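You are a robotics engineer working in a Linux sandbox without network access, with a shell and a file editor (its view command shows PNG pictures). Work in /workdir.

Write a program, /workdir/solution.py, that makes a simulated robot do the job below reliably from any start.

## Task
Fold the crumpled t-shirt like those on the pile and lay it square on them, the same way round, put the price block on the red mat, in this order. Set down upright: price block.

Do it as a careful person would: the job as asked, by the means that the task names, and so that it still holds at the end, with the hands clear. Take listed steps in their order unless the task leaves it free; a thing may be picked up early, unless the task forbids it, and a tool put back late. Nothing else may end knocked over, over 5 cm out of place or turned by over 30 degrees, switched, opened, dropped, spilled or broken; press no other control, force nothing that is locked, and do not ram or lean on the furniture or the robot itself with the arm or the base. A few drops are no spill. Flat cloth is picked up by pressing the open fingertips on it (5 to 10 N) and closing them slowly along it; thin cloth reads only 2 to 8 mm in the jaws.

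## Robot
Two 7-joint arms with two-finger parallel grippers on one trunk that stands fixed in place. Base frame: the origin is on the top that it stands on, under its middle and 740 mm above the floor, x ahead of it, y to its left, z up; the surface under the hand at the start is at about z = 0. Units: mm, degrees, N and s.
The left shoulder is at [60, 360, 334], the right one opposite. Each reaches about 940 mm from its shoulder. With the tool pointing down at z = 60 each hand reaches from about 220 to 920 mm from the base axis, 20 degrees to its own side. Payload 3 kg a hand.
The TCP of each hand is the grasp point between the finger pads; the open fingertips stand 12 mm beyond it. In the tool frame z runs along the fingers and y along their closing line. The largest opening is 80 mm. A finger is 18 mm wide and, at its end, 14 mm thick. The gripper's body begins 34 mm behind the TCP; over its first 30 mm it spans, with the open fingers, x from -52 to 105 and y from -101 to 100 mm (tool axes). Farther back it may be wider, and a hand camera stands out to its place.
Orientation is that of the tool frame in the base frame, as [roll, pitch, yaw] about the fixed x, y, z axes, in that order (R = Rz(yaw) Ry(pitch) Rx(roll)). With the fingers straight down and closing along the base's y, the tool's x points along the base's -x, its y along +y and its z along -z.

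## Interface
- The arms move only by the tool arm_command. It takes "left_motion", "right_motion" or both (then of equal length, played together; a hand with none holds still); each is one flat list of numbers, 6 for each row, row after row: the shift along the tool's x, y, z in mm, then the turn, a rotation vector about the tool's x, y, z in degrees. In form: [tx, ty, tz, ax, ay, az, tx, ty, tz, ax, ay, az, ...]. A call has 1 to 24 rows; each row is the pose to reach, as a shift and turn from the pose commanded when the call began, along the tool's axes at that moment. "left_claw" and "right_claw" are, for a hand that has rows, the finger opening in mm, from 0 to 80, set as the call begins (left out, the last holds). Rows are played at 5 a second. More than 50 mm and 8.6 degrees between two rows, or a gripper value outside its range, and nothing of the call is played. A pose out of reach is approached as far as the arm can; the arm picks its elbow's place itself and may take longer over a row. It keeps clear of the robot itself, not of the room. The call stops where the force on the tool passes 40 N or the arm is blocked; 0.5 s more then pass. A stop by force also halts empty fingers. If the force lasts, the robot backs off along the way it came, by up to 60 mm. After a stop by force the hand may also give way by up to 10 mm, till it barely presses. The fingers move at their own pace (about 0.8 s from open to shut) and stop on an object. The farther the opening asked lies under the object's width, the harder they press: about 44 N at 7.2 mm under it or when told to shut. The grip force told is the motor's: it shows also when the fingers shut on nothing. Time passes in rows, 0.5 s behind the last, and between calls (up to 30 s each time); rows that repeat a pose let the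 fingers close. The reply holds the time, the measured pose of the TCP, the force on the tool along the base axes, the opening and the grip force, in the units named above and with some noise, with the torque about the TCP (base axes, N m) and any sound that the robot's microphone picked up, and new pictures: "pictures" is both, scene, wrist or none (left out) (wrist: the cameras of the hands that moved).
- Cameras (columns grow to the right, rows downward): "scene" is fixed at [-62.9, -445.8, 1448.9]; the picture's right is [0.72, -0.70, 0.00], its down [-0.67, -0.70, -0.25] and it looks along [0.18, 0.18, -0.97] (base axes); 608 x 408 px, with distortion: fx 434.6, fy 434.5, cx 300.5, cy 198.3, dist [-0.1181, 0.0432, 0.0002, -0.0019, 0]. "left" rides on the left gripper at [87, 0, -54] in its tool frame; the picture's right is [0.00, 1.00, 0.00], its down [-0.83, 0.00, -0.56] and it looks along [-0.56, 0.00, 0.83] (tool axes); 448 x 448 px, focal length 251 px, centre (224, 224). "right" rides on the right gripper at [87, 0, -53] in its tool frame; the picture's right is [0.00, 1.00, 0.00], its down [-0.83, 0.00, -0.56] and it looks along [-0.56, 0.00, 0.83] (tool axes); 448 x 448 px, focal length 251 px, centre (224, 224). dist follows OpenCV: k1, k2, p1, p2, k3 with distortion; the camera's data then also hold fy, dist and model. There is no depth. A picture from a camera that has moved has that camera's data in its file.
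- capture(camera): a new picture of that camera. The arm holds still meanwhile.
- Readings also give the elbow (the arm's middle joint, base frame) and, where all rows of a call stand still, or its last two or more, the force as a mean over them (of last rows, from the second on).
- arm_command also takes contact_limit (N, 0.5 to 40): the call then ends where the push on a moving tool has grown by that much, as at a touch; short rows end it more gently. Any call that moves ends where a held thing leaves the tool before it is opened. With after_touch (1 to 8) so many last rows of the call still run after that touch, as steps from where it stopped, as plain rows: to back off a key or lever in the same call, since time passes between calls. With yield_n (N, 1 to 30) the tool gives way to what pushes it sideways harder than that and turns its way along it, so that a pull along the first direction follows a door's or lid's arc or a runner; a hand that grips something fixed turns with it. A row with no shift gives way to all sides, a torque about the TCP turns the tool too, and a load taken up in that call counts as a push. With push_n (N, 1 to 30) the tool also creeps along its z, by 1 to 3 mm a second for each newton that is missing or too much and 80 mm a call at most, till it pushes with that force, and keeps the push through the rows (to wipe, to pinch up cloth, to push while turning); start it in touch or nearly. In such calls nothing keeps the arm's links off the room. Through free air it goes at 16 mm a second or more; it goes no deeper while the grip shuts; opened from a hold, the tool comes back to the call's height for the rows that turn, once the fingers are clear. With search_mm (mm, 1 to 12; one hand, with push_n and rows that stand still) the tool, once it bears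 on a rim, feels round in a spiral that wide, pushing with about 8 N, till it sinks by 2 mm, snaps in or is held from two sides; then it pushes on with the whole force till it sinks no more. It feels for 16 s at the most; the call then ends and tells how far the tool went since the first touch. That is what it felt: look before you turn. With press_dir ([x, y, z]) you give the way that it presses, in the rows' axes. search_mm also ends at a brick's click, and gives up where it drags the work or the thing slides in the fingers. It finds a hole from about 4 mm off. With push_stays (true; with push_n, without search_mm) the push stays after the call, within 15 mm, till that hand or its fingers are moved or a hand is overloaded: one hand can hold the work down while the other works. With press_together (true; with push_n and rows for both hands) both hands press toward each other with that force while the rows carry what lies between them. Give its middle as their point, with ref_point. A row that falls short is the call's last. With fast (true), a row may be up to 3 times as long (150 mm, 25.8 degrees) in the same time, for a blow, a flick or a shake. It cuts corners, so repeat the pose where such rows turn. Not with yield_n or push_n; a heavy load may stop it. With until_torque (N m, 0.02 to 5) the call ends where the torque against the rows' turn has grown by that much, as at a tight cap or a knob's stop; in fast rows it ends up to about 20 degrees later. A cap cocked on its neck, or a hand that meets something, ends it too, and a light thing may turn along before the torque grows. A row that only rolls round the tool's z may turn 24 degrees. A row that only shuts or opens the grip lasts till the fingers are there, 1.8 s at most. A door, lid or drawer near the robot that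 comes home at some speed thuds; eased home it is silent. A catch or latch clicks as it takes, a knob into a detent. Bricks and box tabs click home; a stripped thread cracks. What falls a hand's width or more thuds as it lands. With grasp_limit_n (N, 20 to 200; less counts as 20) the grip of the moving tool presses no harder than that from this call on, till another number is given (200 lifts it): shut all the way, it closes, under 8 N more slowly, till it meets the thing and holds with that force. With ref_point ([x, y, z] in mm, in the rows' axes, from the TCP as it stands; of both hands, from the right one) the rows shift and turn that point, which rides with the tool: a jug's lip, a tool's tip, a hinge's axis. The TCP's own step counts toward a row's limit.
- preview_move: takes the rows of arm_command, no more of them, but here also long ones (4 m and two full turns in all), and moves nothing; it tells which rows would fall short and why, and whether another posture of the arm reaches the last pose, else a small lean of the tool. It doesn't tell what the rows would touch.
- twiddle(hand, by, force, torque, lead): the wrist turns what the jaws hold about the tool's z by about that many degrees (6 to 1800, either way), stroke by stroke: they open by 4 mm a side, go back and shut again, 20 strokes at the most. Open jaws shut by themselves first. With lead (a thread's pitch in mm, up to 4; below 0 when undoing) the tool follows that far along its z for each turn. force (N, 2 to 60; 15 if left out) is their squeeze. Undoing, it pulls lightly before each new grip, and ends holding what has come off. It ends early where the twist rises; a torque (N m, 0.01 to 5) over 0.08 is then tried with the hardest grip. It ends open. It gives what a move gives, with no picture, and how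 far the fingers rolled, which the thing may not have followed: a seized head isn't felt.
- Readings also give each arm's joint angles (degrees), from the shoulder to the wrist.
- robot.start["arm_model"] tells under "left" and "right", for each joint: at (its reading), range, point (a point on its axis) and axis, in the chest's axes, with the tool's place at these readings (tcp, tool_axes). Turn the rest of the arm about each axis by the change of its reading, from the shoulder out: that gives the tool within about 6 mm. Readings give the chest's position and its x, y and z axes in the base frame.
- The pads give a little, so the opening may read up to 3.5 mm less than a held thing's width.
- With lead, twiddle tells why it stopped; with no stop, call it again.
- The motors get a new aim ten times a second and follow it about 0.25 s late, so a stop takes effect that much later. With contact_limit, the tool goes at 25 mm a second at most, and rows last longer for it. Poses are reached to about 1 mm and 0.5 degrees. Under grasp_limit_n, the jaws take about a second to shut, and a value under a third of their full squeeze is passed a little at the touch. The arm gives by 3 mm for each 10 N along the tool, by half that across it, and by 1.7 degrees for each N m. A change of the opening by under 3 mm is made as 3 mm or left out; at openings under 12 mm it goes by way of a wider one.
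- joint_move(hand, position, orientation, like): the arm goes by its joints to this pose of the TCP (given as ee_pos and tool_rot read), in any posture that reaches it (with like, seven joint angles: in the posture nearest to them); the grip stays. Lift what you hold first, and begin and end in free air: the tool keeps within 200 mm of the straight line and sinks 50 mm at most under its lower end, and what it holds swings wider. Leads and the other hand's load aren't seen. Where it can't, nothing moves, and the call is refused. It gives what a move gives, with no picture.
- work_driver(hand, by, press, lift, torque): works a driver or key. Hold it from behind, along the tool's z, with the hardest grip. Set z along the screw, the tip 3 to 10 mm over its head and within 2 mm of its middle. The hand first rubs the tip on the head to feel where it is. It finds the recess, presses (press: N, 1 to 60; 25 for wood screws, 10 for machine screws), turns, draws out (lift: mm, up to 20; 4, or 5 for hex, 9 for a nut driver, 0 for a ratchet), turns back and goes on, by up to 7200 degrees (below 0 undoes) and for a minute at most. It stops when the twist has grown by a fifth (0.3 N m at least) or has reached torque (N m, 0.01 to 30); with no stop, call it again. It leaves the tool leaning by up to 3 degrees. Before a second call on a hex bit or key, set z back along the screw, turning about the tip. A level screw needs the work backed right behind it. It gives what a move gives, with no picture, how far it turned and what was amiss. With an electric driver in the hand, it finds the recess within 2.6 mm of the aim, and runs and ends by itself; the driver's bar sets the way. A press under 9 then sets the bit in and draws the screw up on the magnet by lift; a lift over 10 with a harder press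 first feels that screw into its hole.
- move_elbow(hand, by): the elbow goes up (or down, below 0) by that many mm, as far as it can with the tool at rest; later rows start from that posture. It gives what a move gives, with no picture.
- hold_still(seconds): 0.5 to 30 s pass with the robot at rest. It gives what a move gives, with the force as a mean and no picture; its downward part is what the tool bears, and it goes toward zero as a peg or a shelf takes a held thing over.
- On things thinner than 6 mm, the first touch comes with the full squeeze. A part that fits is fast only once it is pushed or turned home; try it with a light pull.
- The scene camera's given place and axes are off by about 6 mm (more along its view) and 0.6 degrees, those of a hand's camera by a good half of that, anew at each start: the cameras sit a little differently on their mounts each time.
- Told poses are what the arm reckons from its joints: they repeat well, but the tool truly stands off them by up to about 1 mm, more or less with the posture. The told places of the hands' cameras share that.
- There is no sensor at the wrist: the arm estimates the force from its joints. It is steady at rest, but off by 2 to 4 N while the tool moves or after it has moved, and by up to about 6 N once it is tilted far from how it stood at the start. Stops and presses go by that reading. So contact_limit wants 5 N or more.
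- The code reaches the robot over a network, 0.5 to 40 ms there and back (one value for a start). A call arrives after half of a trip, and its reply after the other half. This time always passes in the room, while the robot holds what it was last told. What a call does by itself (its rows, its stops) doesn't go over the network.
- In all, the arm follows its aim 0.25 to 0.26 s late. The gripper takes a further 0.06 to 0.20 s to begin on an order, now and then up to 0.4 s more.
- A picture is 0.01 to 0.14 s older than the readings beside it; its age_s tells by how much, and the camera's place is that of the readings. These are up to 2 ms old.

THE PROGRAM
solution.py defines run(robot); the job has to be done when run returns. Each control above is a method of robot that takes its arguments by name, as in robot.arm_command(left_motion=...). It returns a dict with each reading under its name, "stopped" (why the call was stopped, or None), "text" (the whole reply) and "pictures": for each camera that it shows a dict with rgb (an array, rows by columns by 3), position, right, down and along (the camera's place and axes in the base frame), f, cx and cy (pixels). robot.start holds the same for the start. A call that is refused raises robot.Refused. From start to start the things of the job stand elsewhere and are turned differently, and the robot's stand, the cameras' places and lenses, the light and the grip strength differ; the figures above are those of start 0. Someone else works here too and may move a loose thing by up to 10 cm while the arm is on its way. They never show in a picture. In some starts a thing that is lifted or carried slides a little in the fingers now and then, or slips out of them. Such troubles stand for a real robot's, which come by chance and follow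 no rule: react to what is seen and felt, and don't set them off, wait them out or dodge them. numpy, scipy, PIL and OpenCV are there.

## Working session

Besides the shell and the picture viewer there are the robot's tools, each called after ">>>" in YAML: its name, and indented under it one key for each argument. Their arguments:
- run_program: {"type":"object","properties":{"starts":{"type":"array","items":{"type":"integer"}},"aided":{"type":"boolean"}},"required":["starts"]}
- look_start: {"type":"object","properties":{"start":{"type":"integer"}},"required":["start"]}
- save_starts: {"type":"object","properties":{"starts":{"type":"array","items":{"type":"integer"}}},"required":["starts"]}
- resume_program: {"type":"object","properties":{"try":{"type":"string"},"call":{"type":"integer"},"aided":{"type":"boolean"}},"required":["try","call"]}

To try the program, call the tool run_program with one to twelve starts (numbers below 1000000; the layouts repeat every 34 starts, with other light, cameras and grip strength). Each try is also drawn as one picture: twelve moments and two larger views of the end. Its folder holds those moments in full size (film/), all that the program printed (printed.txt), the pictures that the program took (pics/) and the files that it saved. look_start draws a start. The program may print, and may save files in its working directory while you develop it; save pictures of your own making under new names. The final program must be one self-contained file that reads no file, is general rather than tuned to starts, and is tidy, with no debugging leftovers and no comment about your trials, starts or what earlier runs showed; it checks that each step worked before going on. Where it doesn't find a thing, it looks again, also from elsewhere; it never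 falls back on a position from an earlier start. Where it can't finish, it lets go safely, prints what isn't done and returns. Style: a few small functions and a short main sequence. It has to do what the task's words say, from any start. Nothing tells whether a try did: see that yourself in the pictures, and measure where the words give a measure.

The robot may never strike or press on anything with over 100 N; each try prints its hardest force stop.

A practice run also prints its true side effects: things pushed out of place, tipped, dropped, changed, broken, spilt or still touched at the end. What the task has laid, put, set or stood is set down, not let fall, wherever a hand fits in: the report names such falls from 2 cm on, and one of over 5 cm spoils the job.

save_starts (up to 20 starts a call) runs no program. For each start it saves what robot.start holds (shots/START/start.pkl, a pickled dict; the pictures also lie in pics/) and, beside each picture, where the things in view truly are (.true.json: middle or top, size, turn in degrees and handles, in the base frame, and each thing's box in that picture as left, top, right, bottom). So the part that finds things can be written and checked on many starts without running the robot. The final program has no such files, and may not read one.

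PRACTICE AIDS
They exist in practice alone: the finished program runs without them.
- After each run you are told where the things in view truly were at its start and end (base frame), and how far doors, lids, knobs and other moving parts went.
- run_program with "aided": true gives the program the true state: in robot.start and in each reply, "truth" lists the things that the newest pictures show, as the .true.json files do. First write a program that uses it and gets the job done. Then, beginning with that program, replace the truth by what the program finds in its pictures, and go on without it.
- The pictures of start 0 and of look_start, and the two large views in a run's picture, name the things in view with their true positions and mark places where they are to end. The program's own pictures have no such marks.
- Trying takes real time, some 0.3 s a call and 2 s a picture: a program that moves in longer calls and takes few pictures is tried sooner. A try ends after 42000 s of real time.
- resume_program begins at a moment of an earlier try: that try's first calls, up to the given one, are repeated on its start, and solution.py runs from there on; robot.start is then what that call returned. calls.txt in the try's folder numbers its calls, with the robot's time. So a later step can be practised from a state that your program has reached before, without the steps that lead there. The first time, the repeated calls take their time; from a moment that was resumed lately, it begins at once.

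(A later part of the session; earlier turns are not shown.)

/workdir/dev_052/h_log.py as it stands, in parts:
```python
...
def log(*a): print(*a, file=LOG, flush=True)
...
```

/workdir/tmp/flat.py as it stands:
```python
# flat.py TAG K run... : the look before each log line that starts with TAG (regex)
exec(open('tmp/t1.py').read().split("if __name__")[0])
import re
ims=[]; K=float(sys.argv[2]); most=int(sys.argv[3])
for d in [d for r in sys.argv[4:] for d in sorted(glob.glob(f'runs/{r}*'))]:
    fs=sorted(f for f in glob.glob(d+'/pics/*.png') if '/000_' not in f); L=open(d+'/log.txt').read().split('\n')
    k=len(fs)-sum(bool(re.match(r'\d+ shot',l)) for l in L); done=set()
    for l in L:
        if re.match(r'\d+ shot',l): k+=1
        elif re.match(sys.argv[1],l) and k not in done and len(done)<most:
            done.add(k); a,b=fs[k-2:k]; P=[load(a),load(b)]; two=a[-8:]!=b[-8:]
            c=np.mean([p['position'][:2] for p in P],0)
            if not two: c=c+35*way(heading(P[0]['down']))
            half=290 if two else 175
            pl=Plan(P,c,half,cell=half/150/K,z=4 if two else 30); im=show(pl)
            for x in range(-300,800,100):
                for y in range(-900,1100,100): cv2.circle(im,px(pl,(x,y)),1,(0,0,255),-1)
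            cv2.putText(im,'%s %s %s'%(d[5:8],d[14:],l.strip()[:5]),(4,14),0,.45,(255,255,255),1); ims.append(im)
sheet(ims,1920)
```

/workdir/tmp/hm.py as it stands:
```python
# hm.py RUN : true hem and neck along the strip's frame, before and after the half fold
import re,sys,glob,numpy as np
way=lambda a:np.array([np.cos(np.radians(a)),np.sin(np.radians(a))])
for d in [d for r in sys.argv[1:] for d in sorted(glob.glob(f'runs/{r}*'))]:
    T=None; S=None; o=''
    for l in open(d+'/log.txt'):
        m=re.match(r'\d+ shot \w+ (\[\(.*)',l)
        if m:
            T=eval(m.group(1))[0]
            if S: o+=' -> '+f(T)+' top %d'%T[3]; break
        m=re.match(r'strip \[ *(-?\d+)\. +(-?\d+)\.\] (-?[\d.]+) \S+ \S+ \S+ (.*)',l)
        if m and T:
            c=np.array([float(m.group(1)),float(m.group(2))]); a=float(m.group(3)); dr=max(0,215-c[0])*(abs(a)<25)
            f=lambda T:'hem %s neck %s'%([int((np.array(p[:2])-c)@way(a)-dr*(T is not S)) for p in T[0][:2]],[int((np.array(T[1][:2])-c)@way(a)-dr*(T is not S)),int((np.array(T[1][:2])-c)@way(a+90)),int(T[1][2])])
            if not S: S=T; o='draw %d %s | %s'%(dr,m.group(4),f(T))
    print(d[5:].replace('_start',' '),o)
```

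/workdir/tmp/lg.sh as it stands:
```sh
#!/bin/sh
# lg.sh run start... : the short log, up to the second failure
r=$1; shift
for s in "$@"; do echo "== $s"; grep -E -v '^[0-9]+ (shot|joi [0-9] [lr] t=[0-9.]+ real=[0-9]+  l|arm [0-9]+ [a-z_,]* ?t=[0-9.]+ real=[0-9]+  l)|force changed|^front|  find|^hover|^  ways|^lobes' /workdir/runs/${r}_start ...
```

>>> run_program:
  starts: [137,149,150,151,152,154,138,143,141,156,145,148]
  aided: true

```text
start 137: the program ran to its end; ended at 326 s after 189 calls; force stops 0; side effects: none; picture: runs/054_start137/film.png
truly, at the start (base frame, mm): yellow t-shirt middle [180.0, -62.0, 28.0], its own corners (two of the hem, then the upper outer ends) [[119.0, -39.0, 2.0], [141.0, -129.0, 2.0], [169.0, -158.0, 1.0], [143.0, 23.0, 1.0]], the middle of its top edge [278.0, -90.0, 2.0], 20% lying open; price block middle [25.0, -738.0, 17.0], turned -172.0 degrees; red mat top [25.0, -575.0, 3.0], turned -90.0 degrees; folded yellow t-shirt middle [289.0, -500.0, 31.0], turned -56.0 degrees; folded yellow t-shirt middle [294.0, -495.0, 10.0], turned -59.0 degrees
truly, at the end (base frame, mm): yellow t-shirt middle [279.0, -500.0, 53.0], its own corners (two of the hem, then the upper outer ends) [[330.0, -421.0, 51.0], [361.0, -467.0, 52.0], [320.0, -554.0, 57.0], [268.0, -472.0, 57.0]], the middle of its top edge [372.0, -443.0, 43.0], 28% lying open; price block middle [25.0, -590.0, 20.0], turned -90.0 degrees; red mat top [25.0, -575.0, 3.0], turned -90.0 degrees
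Done.

start 149: the program ran to its end; ended at 348 s after 204 calls; force stops 2, the hardest at 58 N; side effects: none; picture: runs/054_start149/film.png
truly, at the start (base frame, mm): yellow t-shirt middle [249.0, -111.0, 28.0], its own corners (two of the hem, then the upper outer ends) [[190.0, -83.0, 2.0], [204.0, -174.0, 2.0], [229.0, -206.0, 1.0], [219.0, -23.0, 1.0]], the middle of its top edge [344.0, -148.0, 2.0], 20% lying open; price block middle [45.0, -767.0, 17.0], turned 48.0 degrees; red mat top [25.0, -575.0, 3.0], turned -90.0 degrees; folded yellow t-shirt middle [333.0, -551.0, 31.0], turned -60.0 degrees; folded yellow t-shirt middle [339.0, -546.0, 10.0], turned -63.0 degrees
truly, at the end (base frame, mm): yellow t-shirt middle [327.0, -550.0, 54.0], its own corners (two of the hem, then the upper outer ends) [[396.0, -478.0, 52.0], [423.0, -535.0, 52.0], [356.0, -588.0, 51.0], [301.0, -502.0, 65.0]], the middle of its top edge [417.0, -492.0, 47.0], 28% lying open; price block middle [23.0, -573.0, 20.0], turned 90.0 degrees; red mat top [25.0, -575.0, 3.0], turned -90.0 degrees
Done.

start 150: the program ran to its end; ended at 321 s after 189 calls; force stops 0; side effects: none; picture: runs/054_start150/film.png
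truly, at the start (base frame, mm): yellow t-shirt middle [204.0, -81.0, 28.0], its own corners (two of the hem, then the upper outer ends) [[138.0, -74.0, 2.0], [182.0, -155.0, 2.0], [217.0, -176.0, 1.0], [146.0, -7.0, 1.0]], the middle of its top edge [305.0, -83.0, 2.0], 20% lying open; price block middle [116.0, -693.0, 17.0], turned 145.0 degrees; red mat top [25.0, -575.0, 3.0], turned -90.0 degrees
truly, at the end (base frame, mm): yellow t-shirt middle [342.0, -546.0, 55.0], its own corners (two of the hem, then the upper outer ends) [[415.0, -545.0, 56.0], [393.0, -599.0, 49.0], [323.0, -601.0, 50.0], [393.0, -473.0, 56.0]], the middle of its top edge [455.0, -584.0, 43.0], 28% lying open; price block middle [26.0, -575.0, 20.0], turned 90.0 degrees; red mat top [25.0, -575.0, 3.0], turned -90.0 degrees
Done.

start 151: the program ran to its end; ended at 325 s after 189 calls; force stops 1, the hardest at 69 N; side effects: none; picture: runs/054_start151/film.png
truly, at the start (base frame, mm): yellow t-shirt middle [206.0, -46.0, 28.0], its own corners (two of the hem, then the upper outer ends) [[142.0, -32.0, 2.0], [177.0, -117.0, 2.0], [209.0, -142.0, 1.0], [156.0, 33.0, 1.0]], the middle of its top edge [307.0, -58.0, 2.0], 20% lying open; price block middle [-17.0, -713.0, 17.0], turned -150.0 degrees; red mat top [25.0, -575.0, 3.0], turned -90.0 degrees; folded yellow t-shirt middle [274.0, -512.0, 31.0], turned -77.0 degrees; folded yellow t-shirt middle [284.0, -500.0, 10.0], turned -79.0 degrees
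truly, at the end (base frame, mm): yellow t-shirt middle [253.0, -501.0, 54.0], its own corners (two of the hem, then the upper outer ends) [[334.0, -432.0, 52.0], [345.0, -493.0, 51.0], [252.0, -511.0, 56.0], [231.0, -443.0, 56.0]], the middle of its top edge [358.0, -472.0, 47.0], 27% lying open; price block middle [25.0, -574.0, 20.0], turned -90.0 degrees; red mat top [25.0, -575.0, 3.0], turned -90.0 degrees
Done.

start 152: the program ran to its end; ended at 351 s after 211 calls; force stops 0; side effects: none; picture: runs/054_start152/film.png
truly, at the start (base frame, mm): yellow t-shirt middle [181.0, -131.0, 28.0], its own corners (two of the hem, then the upper outer ends) [[116.0, -124.0, 2.0], [158.0, -205.0, 2.0], [192.0, -227.0, 1.0], [124.0, -57.0, 1.0]], the middle of its top edge [282.0, -136.0, 2.0], 20% lying open; price block middle [74.0, -712.0, 17.0], turned -175.0 degrees; red mat top [25.0, -575.0, 3.0], turned -90.0 degrees; folded yellow t-shirt middle [235.0, -560.0, 31.0], turned -92.0 degrees; folded yellow t-shirt middle [245.0, -560.0, 10.0], turned -95.0 degrees
truly, at the end (base frame, mm): yellow t-shirt middle [220.0, -544.0, 54.0], its own corners (two of the hem, then the upper outer ends) [[320.0, -506.0, 51.0], [320.0, -553.0, 54.0], [220.0, -573.0, 50.0], [204.0, -475.0, 50.0]], the middle of its top edge [326.0, -539.0, 50.0], 27% lying open; price block middle [25.0, -576.0, 20.0], turned -135.0 degrees; red mat top [25.0, -575.0, 3.0], turned -90.0 degrees
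Done.

start 154: the program ran to its end; ended at 354 s after 210 calls; force stops 0; side effects: none; picture: runs/054_start154/film.png
truly, at the start (base frame, mm): yellow t-shirt middle [228.0, -106.0, 28.0], its own corners (two of the hem, then the upper outer ends) [[177.0, -65.0, 2.0], [169.0, -156.0, 2.0], [185.0, -193.0, 1.0], [220.0, -13.0, 1.0]], the middle of its top edge [311.0, -165.0, 2.0], 21% lying open; price block middle [-10.0, -831.0, 17.0], turned -147.0 degrees; red mat top [25.0, -575.0, 3.0], turned -90.0 degrees; folded yellow t-shirt middle [199.0, -587.0, 31.0], turned -122.0 degrees; folded yellow t-shirt middle [207.0, -584.0, 10.0], turned -124.0 degrees
truly, at the end (base frame, mm): yellow t-shirt middle [204.0, -580.0, 54.0], its own corners (two of the hem, then the upper outer ends) [[298.0, -599.0, 51.0], [270.0, -650.0, 51.0], [214.0, -574.0, 57.0], [238.0, -534.0, 51.0]], the middle of its top edge [292.0, -645.0, 44.0], 29% lying open; price block middle [26.0, -575.0, 20.0], turned -136.0 degrees; red mat top [25.0, -575.0, 3.0], turned -90.0 degrees
Done.

start 138: the program ran to its end; ended at 370 s after 213 calls; force stops 0; side effects: none; picture: runs/054_start138/film.png
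truly, at the start (base frame, mm): yellow t-shirt middle [143.0, 95.0, 28.0], its own corners (two of the hem, then the upper outer ends) [[208.0, 103.0, 2.0], [148.0, 172.0, 2.0], [109.0, 186.0, 1.0], [215.0, 36.0, 1.0]], the middle of its top edge [43.0, 75.0, 2.0], 21% lying open; price block middle [382.0, 768.0, 17.0], turned 27.0 degrees; red mat top [375.0, 575.0, 3.0], turned 90.0 degrees; folded yellow t-shirt middle [61.0, 572.0, 31.0], turned 77.0 degrees; folded yellow t-shirt middle [51.0, 573.0, 10.0], turned 74.0 degrees
truly, at the end (base frame, mm): yellow t-shirt middle [54.0, 566.0, 53.0], its own corners (two of the hem, then the upper outer ends) [[-34.0, 553.0, 51.0], [-25.0, 630.0, 50.0], [76.0, 662.0, 49.0], [51.0, 485.0, 53.0]], the middle of its top edge [-55.0, 577.0, 41.0], 30% lying open; price block middle [376.0, 575.0, 20.0], turned 90.0 degrees; red mat top [375.0, 575.0, 3.0], turned 90.0 degrees
Done.

start 143: the program ran to its end; ended at 373 s after 215 calls; force stops 1, the hardest at 56 N; side effects: none; picture: runs/054_start143/film.png
truly, at the start (base frame, mm): yellow t-shirt middle [161.0, 88.0, 28.0], its own corners (two of the hem, then the upper outer ends) [[226.0, 78.0, 2.0], [187.0, 161.0, 2.0], [154.0, 184.0, 1.0], [215.0, 12.0, 1.0]], the middle of its top edge [60.0, 97.0, 2.0], 20% lying open; price block middle [374.0, 684.0, 17.0], turned -89.0 degrees; red mat top [375.0, 575.0, 3.0], turned 90.0 degrees; folded yellow t-shirt middle [145.0, 568.0, 31.0], turned 72.0 degrees; folded yellow t-shirt middle [136.0, 566.0, 10.0], turned 70.0 degrees
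truly, at the end (base frame, mm): yellow t-shirt middle [142.0, 561.0, 53.0], its own corners (two of the hem, then the upper outer ends) [[50.0, 549.0, 51.0], [76.0, 623.0, 50.0], [145.0, 616.0, 51.0], [132.0, 483.0, 50.0]], the middle of its top edge [30.0, 573.0, 43.0], 30% lying open; price block middle [377.0, 576.0, 20.0], turned -90.0 degrees; red mat top [375.0, 575.0, 3.0], turned 90.0 degrees
Done.

start 141: the program ran to its end; ended at 356 s after 207 calls; force stops 1, the hardest at 58 N; side effects: none; picture: runs/054_start141/film.png
truly, at the start (base frame, mm): yellow t-shirt middle [196.0, 23.0, 28.0], its own corners (two of the hem, then the upper outer ends) [[261.0, 25.0, 2.0], [208.0, 99.0, 2.0], [171.0, 116.0, 1.0], [262.0, -42.0, 1.0]], the middle of its top edge [94.0, 13.0, 2.0], 20% lying open; price block middle [390.0, 743.0, 17.0], turned -70.0 degrees; red mat top [375.0, 575.0, 3.0], turned 90.0 degrees; folded yellow t-shirt middle [158.0, 601.0, 31.0], turned 113.0 degrees
truly, at the end (base frame, mm): yellow t-shirt middle [176.0, 603.0, 56.0], its own corners (two of the hem, then the upper outer ends) [[117.0, 531.0, 51.0], [106.0, 622.0, 52.0], [164.0, 704.0, 51.0], [209.0, 515.0, 45.0]], the middle of its top edge [59.0, 571.0, 43.0], 28% lying open; price block middle [376.0, 574.0, 20.0], turned -91.0 degrees; red mat top [375.0, 575.0, 3.0], turned 90.0 degrees
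Done.

start 156: the program ran to its end; ended at 298 s after 149 calls; force stops 1, the hardest at 54 N; side effects: none; picture: runs/054_start156/film.png
truly, at the start (base frame, mm): yellow t-shirt middle [121.0, 106.0, 28.0], its own corners (two of the hem, then the upper outer ends) [[180.0, 79.0, 2.0], [167.0, 169.0, 2.0], [140.0, 201.0, 1.0], [152.0, 18.0, 1.0]], the middle of its top edge [26.0, 142.0, 2.0], 20% lying open; price block middle [273.0, 655.0, 17.0], turned 165.0 degrees; red mat top [275.0, 525.0, 3.0], turned 90.0 degrees
truly, at the end (base frame, mm): yellow t-shirt middle [313.0, -64.0, -21.0], its own corners (two of the hem, then the upper outer ends) [[232.0, -280.0, 21.0], [150.0, -172.0, 16.0], [333.0, 84.0, 1.0], [422.0, -148.0, -136.0]], the middle of its top edge [374.0, 60.0, -110.0], 46% lying open
Stopped, because an arm did not get there: stopped in row 5 (right hand): the arm was blocked (forearm on the other arm); the commanded pose is now the measured one. Not done: fold the shirt; lay it square on the pile; put the price block on the red mat.

start 145: the program ran to its end; ended at 376 s after 200 calls; force stops 0; side effects: none; picture: runs/054_start145/film.png
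truly, at the start (base frame, mm): yellow t-shirt middle [288.0, -385.0, 28.0], its own corners (two of the hem, then the upper outer ends) [[343.0, -421.0, 2.0], [342.0, -329.0, 2.0], [321.0, -294.0, 1.0], [306.0, -477.0, 1.0]], the middle of its top edge [199.0, -336.0, 2.0], 21% lying open; price block middle [453.0, 296.0, 17.0], turned 5.0 degrees; red mat top [425.0, 125.0, 3.0], turned 90.0 degrees; folded yellow t-shirt middle [229.0, 92.0, 31.0], turned 68.0 degrees; folded yellow t-shirt middle [220.0, 88.0, 10.0], turned 65.0 degrees
truly, at the end (base frame, mm): yellow t-shirt middle [227.0, 92.0, 54.0], its own corners (two of the hem, then the upper outer ends) [[121.0, 88.0, 50.0], [161.0, 166.0, 51.0], [231.0, 87.0, 46.0], [218.0, 71.0, 62.0]], the middle of its top edge [135.0, 145.0, 43.0], 28% lying open; price block middle [422.0, 126.0, 20.0], turned -90.0 degrees; red mat top [425.0, 125.0, 3.0], turned 90.0 degrees
Done.

start 148: the program ran to its end; ended at 459 s after 251 calls; force stops 1, the hardest at 48 N; side effects: none; picture: runs/054_start148/film.png
truly, at the start (base frame, mm): yellow t-shirt middle [315.0, -203.0, 28.0], its own corners (two of the hem, then the upper outer ends) [[366.0, -245.0, 2.0], [375.0, -153.0, 2.0], [358.0, -116.0, 1.0], [322.0, -296.0, 1.0]], the middle of its top edge [232.0, -144.0, 2.0], 20% lying open; price block middle [436.0, 358.0, 17.0], turned -60.0 degrees; red mat top [425.0, 225.0, 3.0], turned 90.0 degrees; folded yellow t-shirt middle [273.0, 151.0, 31.0], turned 83.0 degrees; folded yellow t-shirt middle [263.0, 155.0, 10.0], turned 80.0 degrees
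truly, at the end (base frame, mm): yellow t-shirt middle [265.0, 146.0, 54.0], its own corners (two of the hem, then the upper outer ends) [[187.0, 77.0, 56.0], [191.0, 190.0, 50.0], [221.0, 129.0, 46.0], [250.0, 38.0, 20.0]], the middle of its top edge [155.0, 140.0, 43.0], 29% lying open; price block middle [423.0, 238.0, 20.0], turned -90.0 degrees; red mat top [425.0, 225.0, 3.0], turned 90.0 degrees
Not done: the shirt lies on the pile, but not quite square.
```

```bash
cd /workdir; python3 tmp/hm.py 054; grep -E "STOP|FAILED|NOT DONE" runs/054_start*/log.txt | grep -v "force changed" | sed -E 's/runs.054_start//;s/log.txt//;s/ real=[0-9]*//;s/force passed its limit//;s/.the readings are fr//' | cut -c1-170; python3 tmp/land.py 054; python3 tmp/pf.py 054; python3 tmp/fin.py 054
```

```text
054 137 draw 0 423 38 80 w 196  | hem [12, 20] neck [430, -1, 2] -> hem [2, 5] neck [-21, 7, 2] top 34
054 138 draw 149 430 52 73 w 186  | hem [15, 13] neck [421, 3, -16] -> hem [-5, 0] neck [-24, 14, 2] top 40
054 141 draw 152 427 46 77 w 162 hi | hem [5, 13] neck [423, 4, -17] -> hem [3, 16] neck [6, -5, 21] top 56
054 143 draw 155 429 44 74 w 186 hi | hem [20, 16] neck [425, 0, -7] -> hem [14, 19] neck [-20, -7, 2] top 39
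054 145 draw 105 419 38 71 w 192  | hem [1, 17] neck [418, -2, 1] -> hem [-37, -10] neck [-35, 10, 3] top 44
054 148 draw 131 415 38 87 w 200 hi | hem [21, 17] neck [424, -3, 2] -> hem [-1, 4] neck [-27, -11, 2] top 48
054 149 draw 0 423 38 76 w 188  | hem [4, 15] neck [427, -11, 2] -> hem [-7, 0] neck [-24, -12, 10] top 39
054 150 draw 0 422 38 75 w 192 hi | hem [12, 13] neck [426, -1, 2] -> hem [13, 15] neck [-35, -3, 2] top 36
054 151 draw 0 426 38 72 w 184  | hem [7, 16] neck [428, 0, 2] -> hem [-6, 2] neck [-21, -1, 6] top 40
054 152 draw 0 421 38 74 w 190  | hem [5, 10] neck [424, -6, 2] -> hem [-13, -8] neck [-20, 3, 7] top 37
054 154 draw 0 423 38 82 w 202  | hem [10, 8] neck [423, -2, 2] -> hem [2, -3] neck [-19, 7, 4] top 36
054 156 
141/:51 arm 4  t=82.2 STOP row 4 (right hand):  at 58 N (the readings are f l(262 130 16) F13 o2.6 j15,0,161,-36 r(273 -151 17) F2 o2.3 j15,1,161,-43
141/:FAILED move_block the block is not in the jaws
143/:54 arm 4  t=94.2 STOP row 4 (right hand):  at 56 N (the readings are f l(264 120 17) F0 o3.1 j16,-2,161,-31 r(267 -163 17) F6 o2.8 j14,4,161,-44
148/:56 arm 17  t=100.1 STOP row 1 (right hand):  at 48 N (the readings are f l(318 -13 15) F5 o2.7 j25,0,141,-7 r(314 -295 17) F15 o2.4 j15,13,161,-65
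148/:FAILED lay_flat an arm did not get there: stopped in row 1 (right hand): the force on the tool passed its limit at 48 N om after the stop); the commanded pose is now
148/:NOT DONE lay_flat
148/:FAILED fold_side the arms cannot reach there
148/:NOT DONE fold_side
149/:54 arm 18  t=91.8 STOP row 1 (left hand):  at 48 N  l(401 181 15) F3 o2.5 j20,-2,155,0 r(423 -105 15) F6 o2.8 j25,-4,142,-16
149/:FAILED lay_flat an arm did not get there: stopped in row 1 (left hand): the force on the tool passed its limit at 48 N om after the stop); the commanded pose is now 
149/:NOT DONE lay_flat
149/:82 arm 4  t=139.7 STOP row 4 (left hand):  at 58 N  l(261 63 16) F6 o3.4 j19,-1,159,-3 r(548 28 15) F2 o2.2 j41,0,108,0
151/:67 arm 4  t=117.7 STOP row 4 (left hand):  at 69 N  l(265 67 16) F6 o3.6 j19,-1,160,-1 r(549 24 15) F1 o2.2 j41,1,108,-2
152/:FAILED move_block the block is not in the jaws
154/:FAILED move_block the block has been moved
156/:FAILED fold_side it is not in the jaws
156/:NOT DONE fold_side
156/:106 arm 4  t=208.7 STOP row 4 (left hand):  at 54 N  l(125 39 15) F5 o0.0 j18,-8,161,-45 r(344 37 16) F2 o3.4 j29,12,134,1
156/:FAILED fold_side it is not in the jaws
156/:NOT DONE fold_side
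156/:143 arm 10 push_n t=286.8 STOP row 5 (right hand): the arm was blocked (forearm on the other arm); th l(334 -40 18) F2 o79.9 j31,29,138,16 r(212 -165 18) F4 o79.6 j-
156/:145 arm 3  t=288.3 STOP row 1 (left hand): the arm was blocked (arm near the other arm); the c l(335 -39 18) F-1 o79.9 j31,29,138,16 r(212 -165 18) F3 o79.9 j-43,115
054 137 -152 [-79. -49.]   222x201 pre   0 prt -177 [-73  -2] aim ['0', '0'] -> ang   2 c [-4  6] sq [-6  4] [214 192] pile 227x186
054 138 132 [-66.  64.] 6  225x193 pre   6 prt   0 [52  1] aim ['0', '-2'] -> ang   8 c [-3  8] sq [10  8] [212 210] pile 224x184
054 141 -85 [  2. -54.] 6  235x196 pre   2 prt   0 [63 -2] aim ['-2', '-2'] -> ang   0 c [ 0 -9] sq [-3  3] [208 194] pile 226x186
054 143 137 [-79.  63.] 6  229x190 pre   3 prt   1 [70 -4] aim ['0', '0'] -> ang   9 c [ 7 20] sq [9 5] [214 200] pile 225x186
054 145 -72 [ 13. -54.] 6  222x197 pre   0 prt  -2 [75 10] aim ['0', '0'] -> ang   0 c [20  3] sq [6 0] [202 192] pile 224x183
054 148 -103 [-15. -65.]   223x217 pre   0 prt   5 [70 -3] aim ['0', '0'] -> ang   5 c [-3 -6] sq [ -2 -10] [211 200] pile 224x183
054 149 -147 [-79. -59.]   223x193 pre   0 prt -174 [-72  10] aim ['0', '0'] -> ang  -3 c [ 0 -9] sq [-8 -3] [217 186] pile 225x186
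054 150 -107 [-15. -51.]   225x190 pre   0 prt -176 [-61   8] aim ['0', '0'] -> ang  -1 c [  1 -12] sq [-2 -5] [209 182] pile 224x184
054 151 -148 [-77. -55.]   218x187 pre   0 prt -177 [-74   0] aim ['0', '0'] -> ang   3 c [-14   5] sq [-10  10] [211 187] pile 224x185
054 152 -151 [-75. -48.]   214x187 pre   0 prt -175 [-76   5] aim ['0', '0'] -> ang   7 c [-11   7] sq [-8 12] [209 189] pile 223x184
054 154 -167 [-76. -25.]   215x205 pre   2 prt 179 [-69  -2] aim ['0', '0'] -> ang  -3 c [-4 -1] sq [1 0] [206 199] pile 223x184
cuffs 24 Fpre [1.3 4.5 7. ] Fpost [ 0.   4.  10.7] o [1.8  2.13 3.2  3.9 ] stops 0 miss []
draw 13 Fpre [2.  5.  8.6] Fpost [ 6.2 11.  13.6] o [5.6  6.26 7.3  8.72] stops 0 miss []
hem 28 Fpre [ 2.7  5.  10. ] Fpost [ 2.7  6.5 13.3] o [2.2  2.37 2.7  3.19] stops 4 miss []
side1 hem 11 Fpre [3. 5. 5.] Fpost [2. 5. 6.] o [0.  2.2 2.4 3.3] stops 2 miss [(4.0, '054_start156')]
side1 slv 11 Fpre [ 5.  7. 14.] Fpost [ 6.  9. 12.] o [2.2 2.6 3.2 3.8] stops 2 miss []
side2 hem 12 Fpre [4.  4.  4.9] Fpost [3.1 6.  7.9] o [2.   2.11 2.25 2.68] stops 0 miss []
side2 slv 12 Fpre [4.  6.  7.9] Fpost [5.  7.  9.9] o [2.2  2.2  2.55 2.98] stops 0 miss []
side3 hem 2 Fpre [3.1 3.5 3.9] Fpost [5.2 6.  6.8] o [0.   0.24 1.2  2.16] stops 1 miss [(3.0, '054_start156')]
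side3 slv 2 Fpre [5.1 5.5 5.9] Fpost [2.4 4.  5.6] o [2.4 2.5 2.9 3.3] stops 1 miss []
side4 hem 1 Fpre [5. 5. 5.] Fpost [7. 7. 7.] o [1.4 1.4 1.4 1.4] stops 0 miss []
side4 slv 1 Fpre [6. 6. 6.] Fpost [6. 6. 6.] o [3.4 3.4 3.4 3.4] stops 0 miss []
strip 22 Fpre [2. 4. 5.] Fpost [4.1 7.  8.9] o [3.1 3.5 4.  5. ] stops 0 miss []
```

View /workdir/tmp/v.jpg

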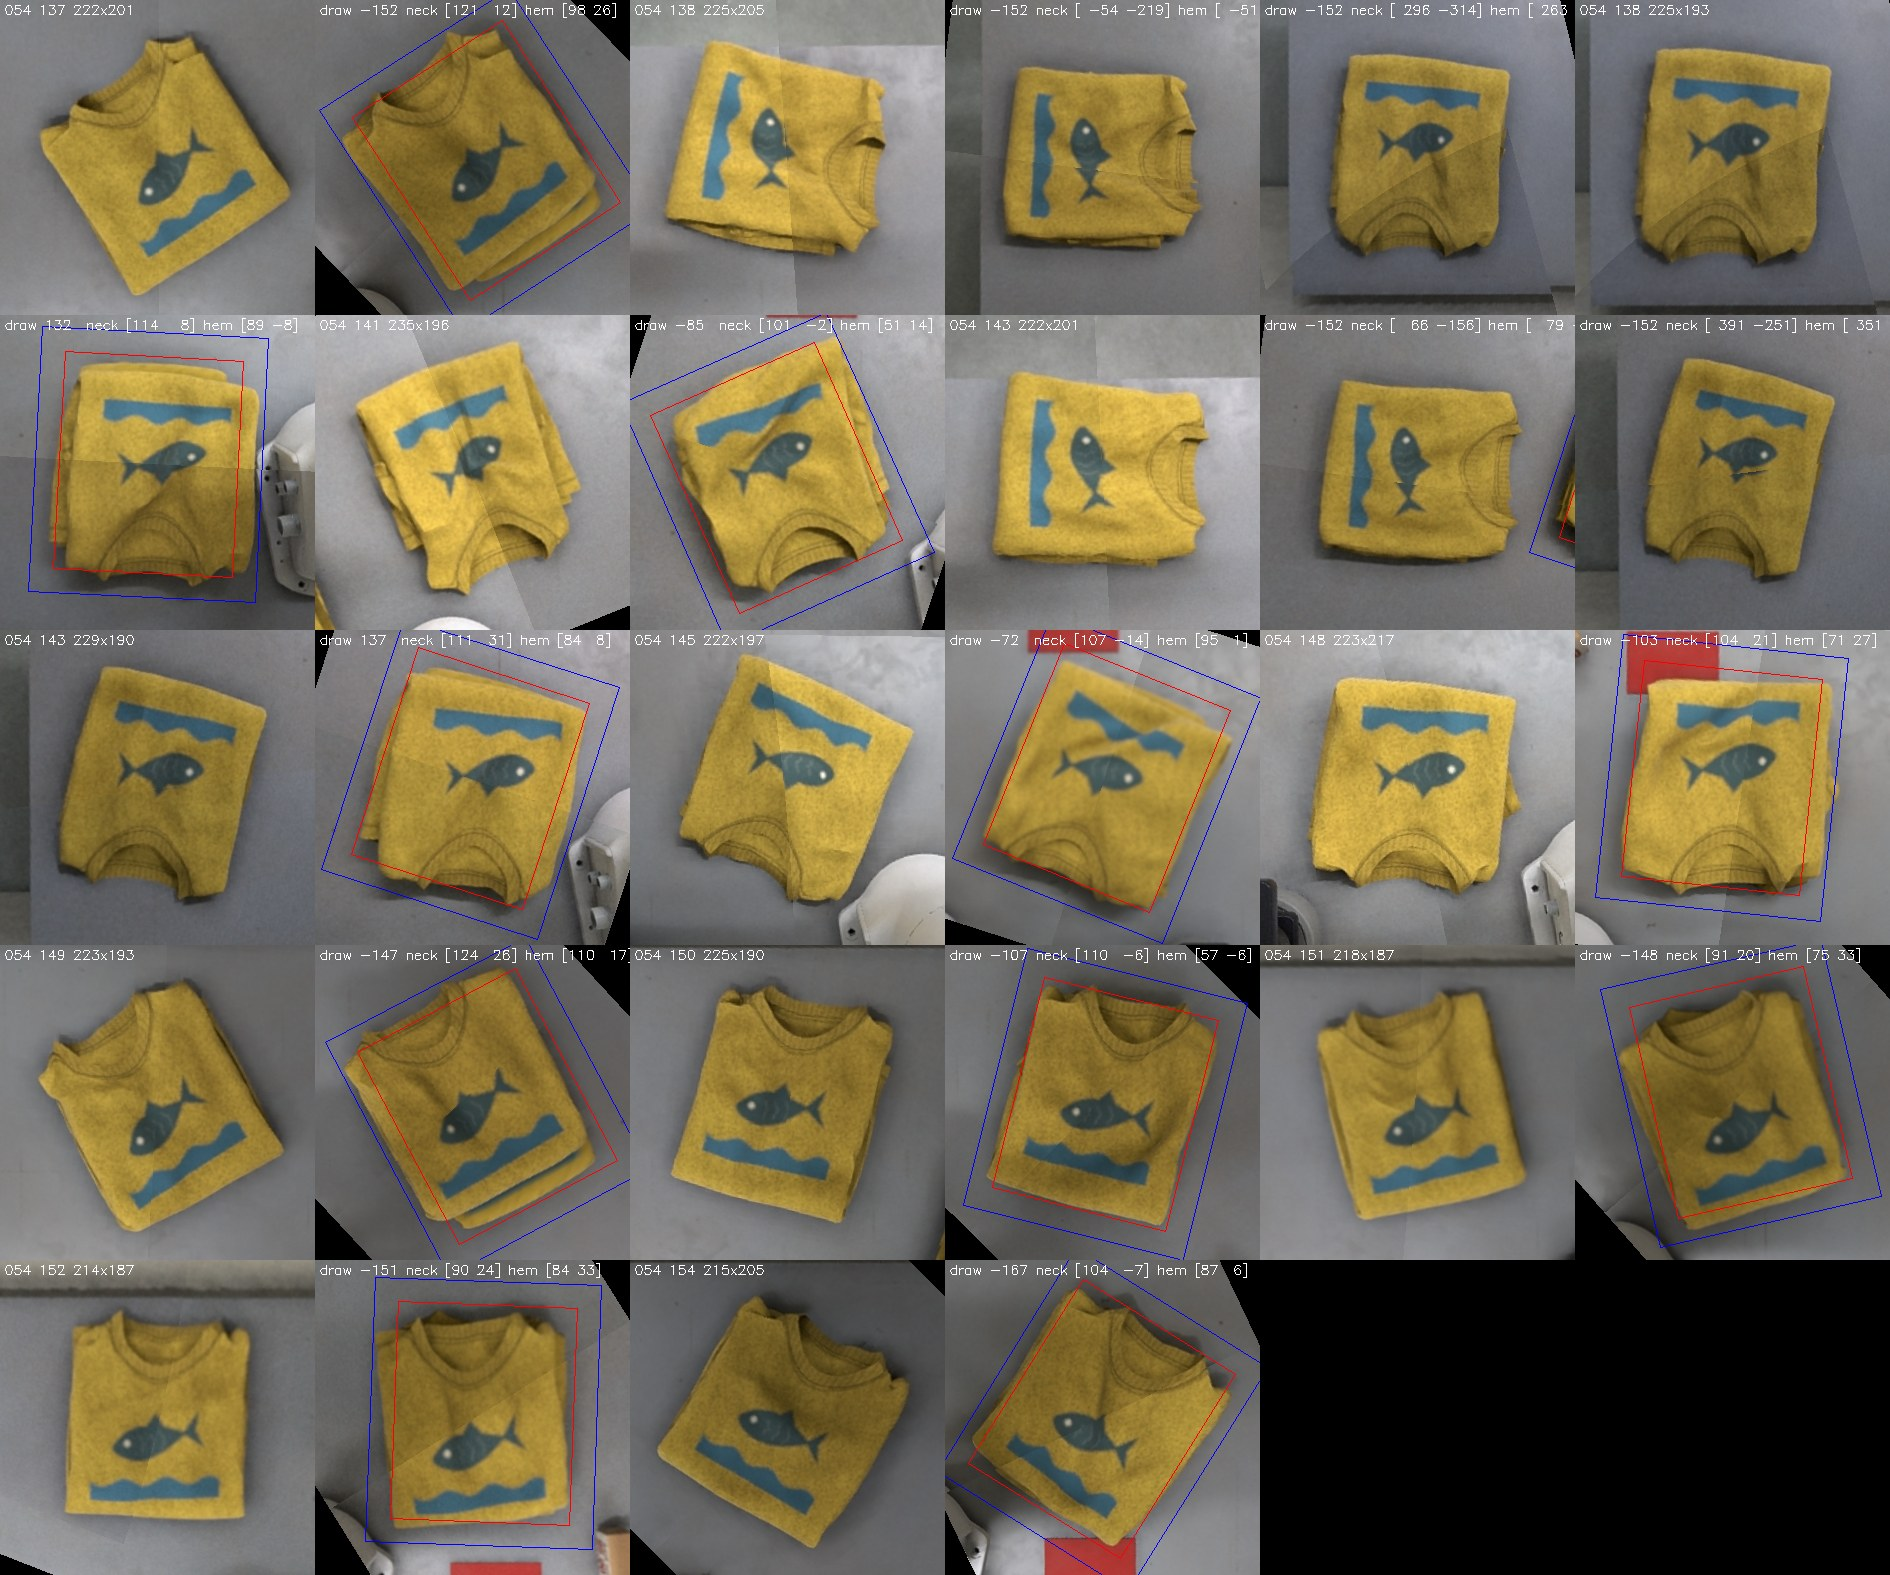

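```bash
cd /workdir; python3 - <<'E'
import re,glob,numpy as np
rows=[]
for d in sorted(glob.glob('runs/04[3-9]_*')+glob.glob('runs/05*')):
    try: L=open(d+'/log.txt').read().split('\n')
    except: continue
    tag='';prev=None;pp=None
    for i,l in enumerate(L):
        for k in ('cuffs','hem','strip','draw','  grip'):
            if l.startswith(k): tag=k.strip()
        m=re.match(r'\d+ arm (\d+)',l)
        if not m: continue
        H=[tuple(map(float,h)) for h in re.findall(r'[lr]\((-?\d+) (-?\d+) (-?\d+)\) F(-?\d+) o([\d.]+) j(-?\d+),(-?\d+),(-?\d+),(-?\d+)',l)]
        s=re.search(r'STOP row (\d+) \((\w+) hand\): force passed its limit at (\d+)',l)
        if s and prev:
            k=int(s.group(2)=='right')
            if H[k][2]<32: print(d[5:].replace('_start',' '),tag,'rows',m.group(1),'row',s.group(1),s.group(2)[0],s.group(3),'N | before',prev[k][2:5],'after',H[k][2:5],'j4',H[k][7])
        if prev:
            for a,b in zip(prev,H):
                if a[2]<32 and 30<a[4]<79 and b[4]<12 and b[2]<32: rows.append((a[7],a[3],b[3]))
        prev=H
r=np.array(rows)
for lo,hi in ((60,120),(120,140),(140,150),(150,157),(157,170)):
    q=r[(r[:,0]>=lo)&(r[:,0]<hi)]; print(lo,hi,len(q),np.percentile(q[:,1],[10,50,90]),np.percentile(q[:,2],[10,50,90]))
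E
```

```text
043 5 draw rows 9 row 6 l 52 N | before (97.0, 1.0, 79.5) after (30.0, -1.0, 50.5) j4 165.0
046 43 hem rows 1 row 1 r 56 N | before (21.0, 4.0, 4.8) after (27.0, 1.0, 53.4) j4 169.0
046 43 hem rows 1 row 1 r 54 N | before (23.0, -1.0, 3.8) after (28.0, 1.0, 44.2) j4 174.0
046 44 hem rows 1 row 1 r 66 N | before (21.0, 2.0, 2.4) after (26.0, -1.0, 36.5) j4 173.0
047 55  rows 5 row 5 l 52 N | before (21.0, 9.0, 51.6) after (22.0, 11.0, 2.9) j4 164.0
047 55  rows 5 row 4 r 49 N | before (21.0, 5.0, 49.9) after (15.0, 4.0, 0.0) j4 107.0
049 93 grip rows 6 row 2 l 52 N | before (15.0, 18.0, 79.9) after (15.0, 3.0, 79.9) j4 143.0
050 105 hem rows 19 row 1 r 48 N | before (18.0, 34.0, 6.5) after (19.0, 6.0, 6.1) j4 165.0
050 129 draw rows 4 row 4 l 68 N | before (104.0, -1.0, 80.0) after (20.0, 4.0, 80.0) j4 113.0
053 139 grip rows 4 row 4 l 49 N | before (16.0, 8.0, 35.6) after (18.0, 2.0, 2.9) j4 159.0
053 147 grip rows 4 row 4 l 55 N | before (16.0, 9.0, 36.1) after (17.0, 7.0, 2.5) j4 159.0
054 141 hem rows 4 row 4 r 58 N | before (17.0, 3.0, 39.6) after (17.0, 2.0, 2.3) j4 161.0
054 143 hem rows 4 row 4 r 56 N | before (16.0, 10.0, 40.2) after (17.0, 6.0, 2.8) j4 161.0
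054 148 hem rows 17 row 1 r 48 N | before (17.0, 8.0, 2.4) after (17.0, 15.0, 2.4) j4 161.0
054 149 hem rows 18 row 1 l 48 N | before (15.0, 5.0, 2.5) after (15.0, 3.0, 2.5) j4 155.0
054 149 grip rows 4 row 4 l 58 N | before (16.0, 10.0, 35.6) after (16.0, 6.0, 3.4) j4 159.0
054 151 grip rows 4 row 4 l 69 N | before (16.0, 7.0, 35.7) after (16.0, 6.0, 3.6) j4 160.0
054 156 grip rows 4 row 4 l 54 N | before (15.0, 3.0, 36.0) after (15.0, 5.0, 0.0) j4 161.0
60 120 136 [1. 3. 6.] [2. 4. 9.]
120 140 190 [1. 3. 5.] [2. 4. 7.]
140 150 113 [1. 3. 5.] [2. 5. 9.]
150 157 266 [1. 3. 6.] [ 1.  6. 11.]
157 170 304 [1. 3. 6.] [ 2.  5. 12.]
```

```bash
cd /workdir; python3 - <<'E'
import re,glob,numpy as np
rows=[]
for d in sorted(glob.glob('runs/054*')):
    Hs=[]
    for l in open(d+'/log.txt'):
        m=re.match(r'\d+ arm (\d+)',l)
        if m: Hs.append((int(m.group(1)),[tuple(map(float,h)) for h in re.findall(r'[lr]\((-?\d+) (-?\d+) (-?\d+)\) F(-?\d+) o([\d.]+) j(-?\d+),(-?\d+),(-?\d+),(-?\d+)',l)]))
    for (_,A),(n,B),(_,C) in zip(Hs,Hs[1:],Hs[2:]):
        for a,b,c in zip(A,B,C):
            if n==1 and b[2]<32 and 30<b[4]<79 and c[4]<12: rows.append((b[7],a[3],b[3],c[3]))
r=np.array(rows)
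for lo,hi in ((60,140),(140,155),(155,170)):
    q=r[(r[:,0]>=lo)&(r[:,0]<hi)]
    print(lo,hi,[(int(f),len(q[q[:,1]==f]),q[q[:,1]==f][:,2].mean().round(1),q[q[:,1]==f][:,3].mean().round(1)) for f in np.unique(q[:,1])])
E
N=4 W=150 sh tmp/lg.sh 054 148 | sed -n 5,24p
```

```text
60 140 [(-1, 1, np.float64(0.0), np.float64(-1.0)), (0, 3, np.float64(2.7), np.float64(5.0)), (1, 4, np.float64(3.8), np.float64(6.0)), (2, 9, np.float64(3.7), np.float64(4.7)), (3, 7, np.float64(4.4), np.float64(6.3)), (4, 11, np.float64(5.1), np.float64(5.7)), (5, 4, np.float64(5.5), np.float64(6.5)), (6, 1, np.float64(3.0), np.float64(4.0)), (7, 3, np.float64(8.3), np.float64(8.3))]
140 155 [(0, 3, np.float64(2.7), np.float64(6.0)), (1, 5, np.float64(3.0), np.float64(9.2)), (2, 5, np.float64(4.6), np.float64(6.4)), (3, 8, np.float64(5.4), np.float64(7.1)), (4, 9, np.float64(5.6), np.float64(8.9)), (5, 6, np.float64(6.2), np.float64(8.5)), (6, 1, np.float64(9.0), np.float64(16.0))]
155 170 [(-1, 2, np.float64(1.5), np.float64(1.0)), (0, 3, np.float64(2.3), np.float64(6.0)), (1, 7, np.float64(4.7), np.float64(6.3)), (2, 8, np.float64(3.9), np.float64(5.6)), (3, 9, np.float64(4.3), np.float64(7.4)), (4, 9, np.float64(5.4), np.float64(6.2)), (5, 6, np.float64(6.2), np.float64(6.3)), (6, 11, np.float64(6.7), np.float64(9.7)), (7, 3, np.float64(10.7), np.float64(10.0)), (9, 1, np.float64(14.0), np.float64(10.0))]
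site 521.0 [ 320. -207.] [ 90. -25.] 0.0 [[438.0, 361.0]] 
cuffs [7. 7.] [-23. -10.]
hem [ 288. -154.] -0.5 319 0.989
56 arm 17 t=100.1 STOP row 1 (right hand): force passed its limit at 48 N (the readings are f l(318 -13 15) F5 o2.7 j25,0,141,-7 r(314 -295 17) F15 o2
FAILED lay_flat an arm did not get there: stopped in row 1 (right hand): the force on the tool passed its limit at 48 N (the readings are from after t
flat [ 325. -146.] -3.0 453 0.782 188.0
NOT DONE lay_flat
flat [ 83. -24.] -2.0 329 0.98 427.0
 grip 42 -137 -85 39
 grip 326 -163 -85 40
81 preview left row 1 (row 1: meets the robot's body; short by 16.0 mm and 1.0 degrees; 
83 preview left row 1 (row 1: meets the robot's body; short by 16.0 mm and 1.0 degrees; 
85 preview left row 1 (row 1: meets the robot's body; short by 14.0 mm and 1.0 degrees; 
87 preview left row 1 (row 1: meets the robot's body; short by 15.0 mm and 1.0 degrees; 
95 preview right row 1, 7 (row 1: meets the robot's body; short by 23.0 mm and 7.0 degrees; 
97 preview right row 1 (row 1: meets the robot's body; short by 22.0 mm and 6.0 degrees; 
FAILED fold_side the arms cannot reach there
NOT DONE fold_side
 grip 42 -137 -85 39
 grip 320 -167 -85 43
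```

```bash
cd /workdir; grep -A60 "^flat \[ 83" runs/054_start148/log.txt | grep -v -E " shot " | sed -E 's/  */ /g;s/ real=[0-9]*//;s/ hand would fall short://;s/the arm would meet/meets/;s/another posture.*//' | cut -c1-165 | sed -n '4,9p;26,44p'; for s in 054_start145 053_start125 052_start111; do grep -A8 "^flat" runs/$s/log.txt | grep -E "flat|ways|arm 1[0-9]|preview" | sed -E 's/  */ /g;s/ real=[0-9]*//' | cut -c1-165; done
```

```text
 ways [(('l', (90, 90)), 49, 8), (('l', (-90, 90)), 50, 9), (('l', (-90, -90)), 52, 10)] 
79 joi 0 r t=142.9 l(290 125 399) F-1 o79.9 j-38,3,143,-3 r(403 -216 121) F2 o79.9 j-1,-2,156,7
80 joi 0 l t=145.3 l(195 -92 121) F-1 o79.9 j9,5,143,3 r(403 -216 121) F2 o79.9 j-1,-2,156,7
81 preview left row 1 (row 1: meets the robot's body; short by 16.0 mm and 1.0 degrees; 
82 joi 0 l t=150.3 l(195 -92 121) F-1 o79.9 j9,2,143,4 r(403 -216 121) F1 o79.9 j-1,-2,156,7
83 preview left row 1 (row 1: meets the robot's body; short by 16.0 mm and 1.0 degrees; 
99 arm 3 t=184.7 l(403 -216 221) F0 o79.9 j50,18,64,22 r(120 -180 222) F0 o79.9 j-26,-6,165,22
100 joi 0 l t=186.5 l(427 -46 260) F-1 o79.9 j23,16,98,17 r(120 -180 221) F0 o79.9 j-25,-6,165,22
101 joi 0 l t=187.8 l(446 94 295) F0 o79.9 j7,13,113,11 r(120 -180 221) F0 o79.9 j-25,-6,165,22
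102 joi 0 l t=189.7 l(466 221 329) F0 o79.9 j-2,7,119,3 r(120 -180 221) F0 o79.9 j-25,-6,165,22
103 joi 0 l t=190.9 l(484 332 359) F0 o79.9 j-8,1,121,-4 r(120 -180 221) F0 o79.9 j-25,-6,165,22
104 joi 0 l t=193.7 l(330 640 480) F-2 o79.9 j-37,0,134,-11 r(120 -180 221) F0 o79.9 j-25,-6,165,22
105 joi 0 r t=196.6 l(330 640 480) F-2 o79.9 j-37,0,134,-11 r(290 -175 400) F0 o79.9 j-45,1,147,-5
106 joi 0 l t=200.5 l(290 126 400) F0 o79.9 j-38,3,143,-3 r(290 -175 400) F1 o79.9 j-45,1,147,-5
NOT DONE fold_side
 grip 42 -137 -85 39
 grip 320 -167 -85 43
 ways [(('l', (90, 90)), 50, 8), (('l', (-90, 90)), 52, 9), (('l', (-90, -90)), 54, 10)] 
109 joi 0 r t=204.8 l(290 126 400) F0 o79.9 j-38,3,143,-3 r(397 -219 120) F1 o79.9 j-1,-2,157,8
110 joi 0 l t=207.2 l(194 -91 121) F-1 o79.9 j9,4,143,3 r(397 -219 121) F1 o79.9 j-1,-2,157,7
111 preview left row 1 (row 1: meets the robot's body; short by 16.0 mm and 1.0 degrees; 
112 joi 0 l t=212.1 l(194 -92 121) F0 o79.9 j9,3,143,4 r(397 -219 121) F1 o79.9 j-1,-2,157,7
113 preview left row 1 (row 1: meets the robot's body; short by 14.0 mm and 0.0 degrees; 
114 joi 0 r t=217.1 l(194 -92 121) F0 o79.9 j9,3,143,4 r(397 -220 121) F1 o79.9 j-1,2,156,8
115 preview left row 1 (row 1: meets the robot's body; short by 14.0 mm and 1.0 degrees; 
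flat [ 89. -25.] 1.5 317 0.959 438.0
 ways [(('l', (90, 90)), 43, 6), (('l', (-90, 90)), 44, 6), (('l', (-90, -90)), 45, 8)] 
74 arm 13 t=145.6 l(135 -170 15) F2 o36.2 j32,6,127,2 r(409 -224 16) F6 o35.5 j19,1,156,6
flat [ 94. -19.] 1.0 309 0.984 439.0
 ways [(('l', (90, 90)), 43, 5), (('l', (-90, 90)), 44, 5), (('l', (-90, -90)), 44, 6)] 
69 arm 13 t=138.2 l(138 -165 15) F3 o36.0 j32,6,128,2 r(406 -208 16) F8 o36.0 j20,2,155,6
71 arm 12 t=142.4 l(137 -71 28) F3 o2.5 j23,17,144,13 r(402 -44 24) F1 o3.2 j26,7,135,8
flat [ 87. -27.] 1.5 321 0.955 438.0
 ways [(('l', (-90, 90)), 41, 4), (('l', (90, 90)), 41, 4), (('l', (-90, -90)), 42, 5)] 
71 arm 13 t=139.8 l(132 -171 16) F1 o35.8 j32,5,127,3 r(418 -212 16) F5 o35.8 j20,0,154,3
73 arm 12 t=144.0 l(130 -81 26) F2 o2.2 j24,16,141,16 r(413 -50 24) F0 o2.2 j26,7,136,3
```

```bash
cd /workdir; python3 tmp/flat.py '^  grip|^strip' 1.05 6 054_start148 054_start141 054_start138 054_start143; python3 tmp/tips.py 054 | cut -c1-200
```

```text
054 137 101-63 123-82 f[310,160 326,-202] s[322,-5 322,-29] [-12,66 -7,-28] [-2,61 0,-36]
054 138 127-85 147-98 f[318,222 346,-237] s[328,-33 341,9] [-34,86 -14,-71] [4,90 -9,-88]
054 141 101-63 145-97 f[302,167 320,-185] s[325,-14 322,-17] [-21,96 -6,-84] [-43,93 -15,-98]
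054 143 103-65 154-103 f[341,236 313,-173] s[329,-26 300,-53] [-7,36 -26,-72] [15,46 -13,-83]
054 145 105-67 157-105 f[338,136 301,-185] s[306,-41 293,-28] [-25,-6 -13,-24] [-7,-3 -1,-23]
054 148 78-40 82-43 142-96 f[83,220 122,-210] s[342,-19 317,-79] [30,-14 11,-102] [30,-11 -1,-100]
054 149 96-58 151-101 f[203,253 79,-195] s[333,-26 324,-43] [-6,43 -10,-55] [4,46 0,-55]
054 150 95-57 146-97 f[309,193 329,-176] s[324,-12 332,-50] [-12,53 15,-82] [-10,62 22,-80]
054 151 94-57 135-90 f[328,161 326,-168] s[325,-18 333,-46] [-7,10 -6,-59] [-19,-5 -24,-76]
054 152 100-62 139-93 f[310,183 330,-179] s[332,-13 343,-40] [-11,27 -21,-71] [-13,14 -33,-82]
054 154 93-55 133-90 f[310,195 314,-175] s[319,-16 317,-51] [-3,-15 -6,-62] [1,-13 2,-60]
054 156 76-38 72-33 85-47 57-19 f[300,183 321,-216]
```

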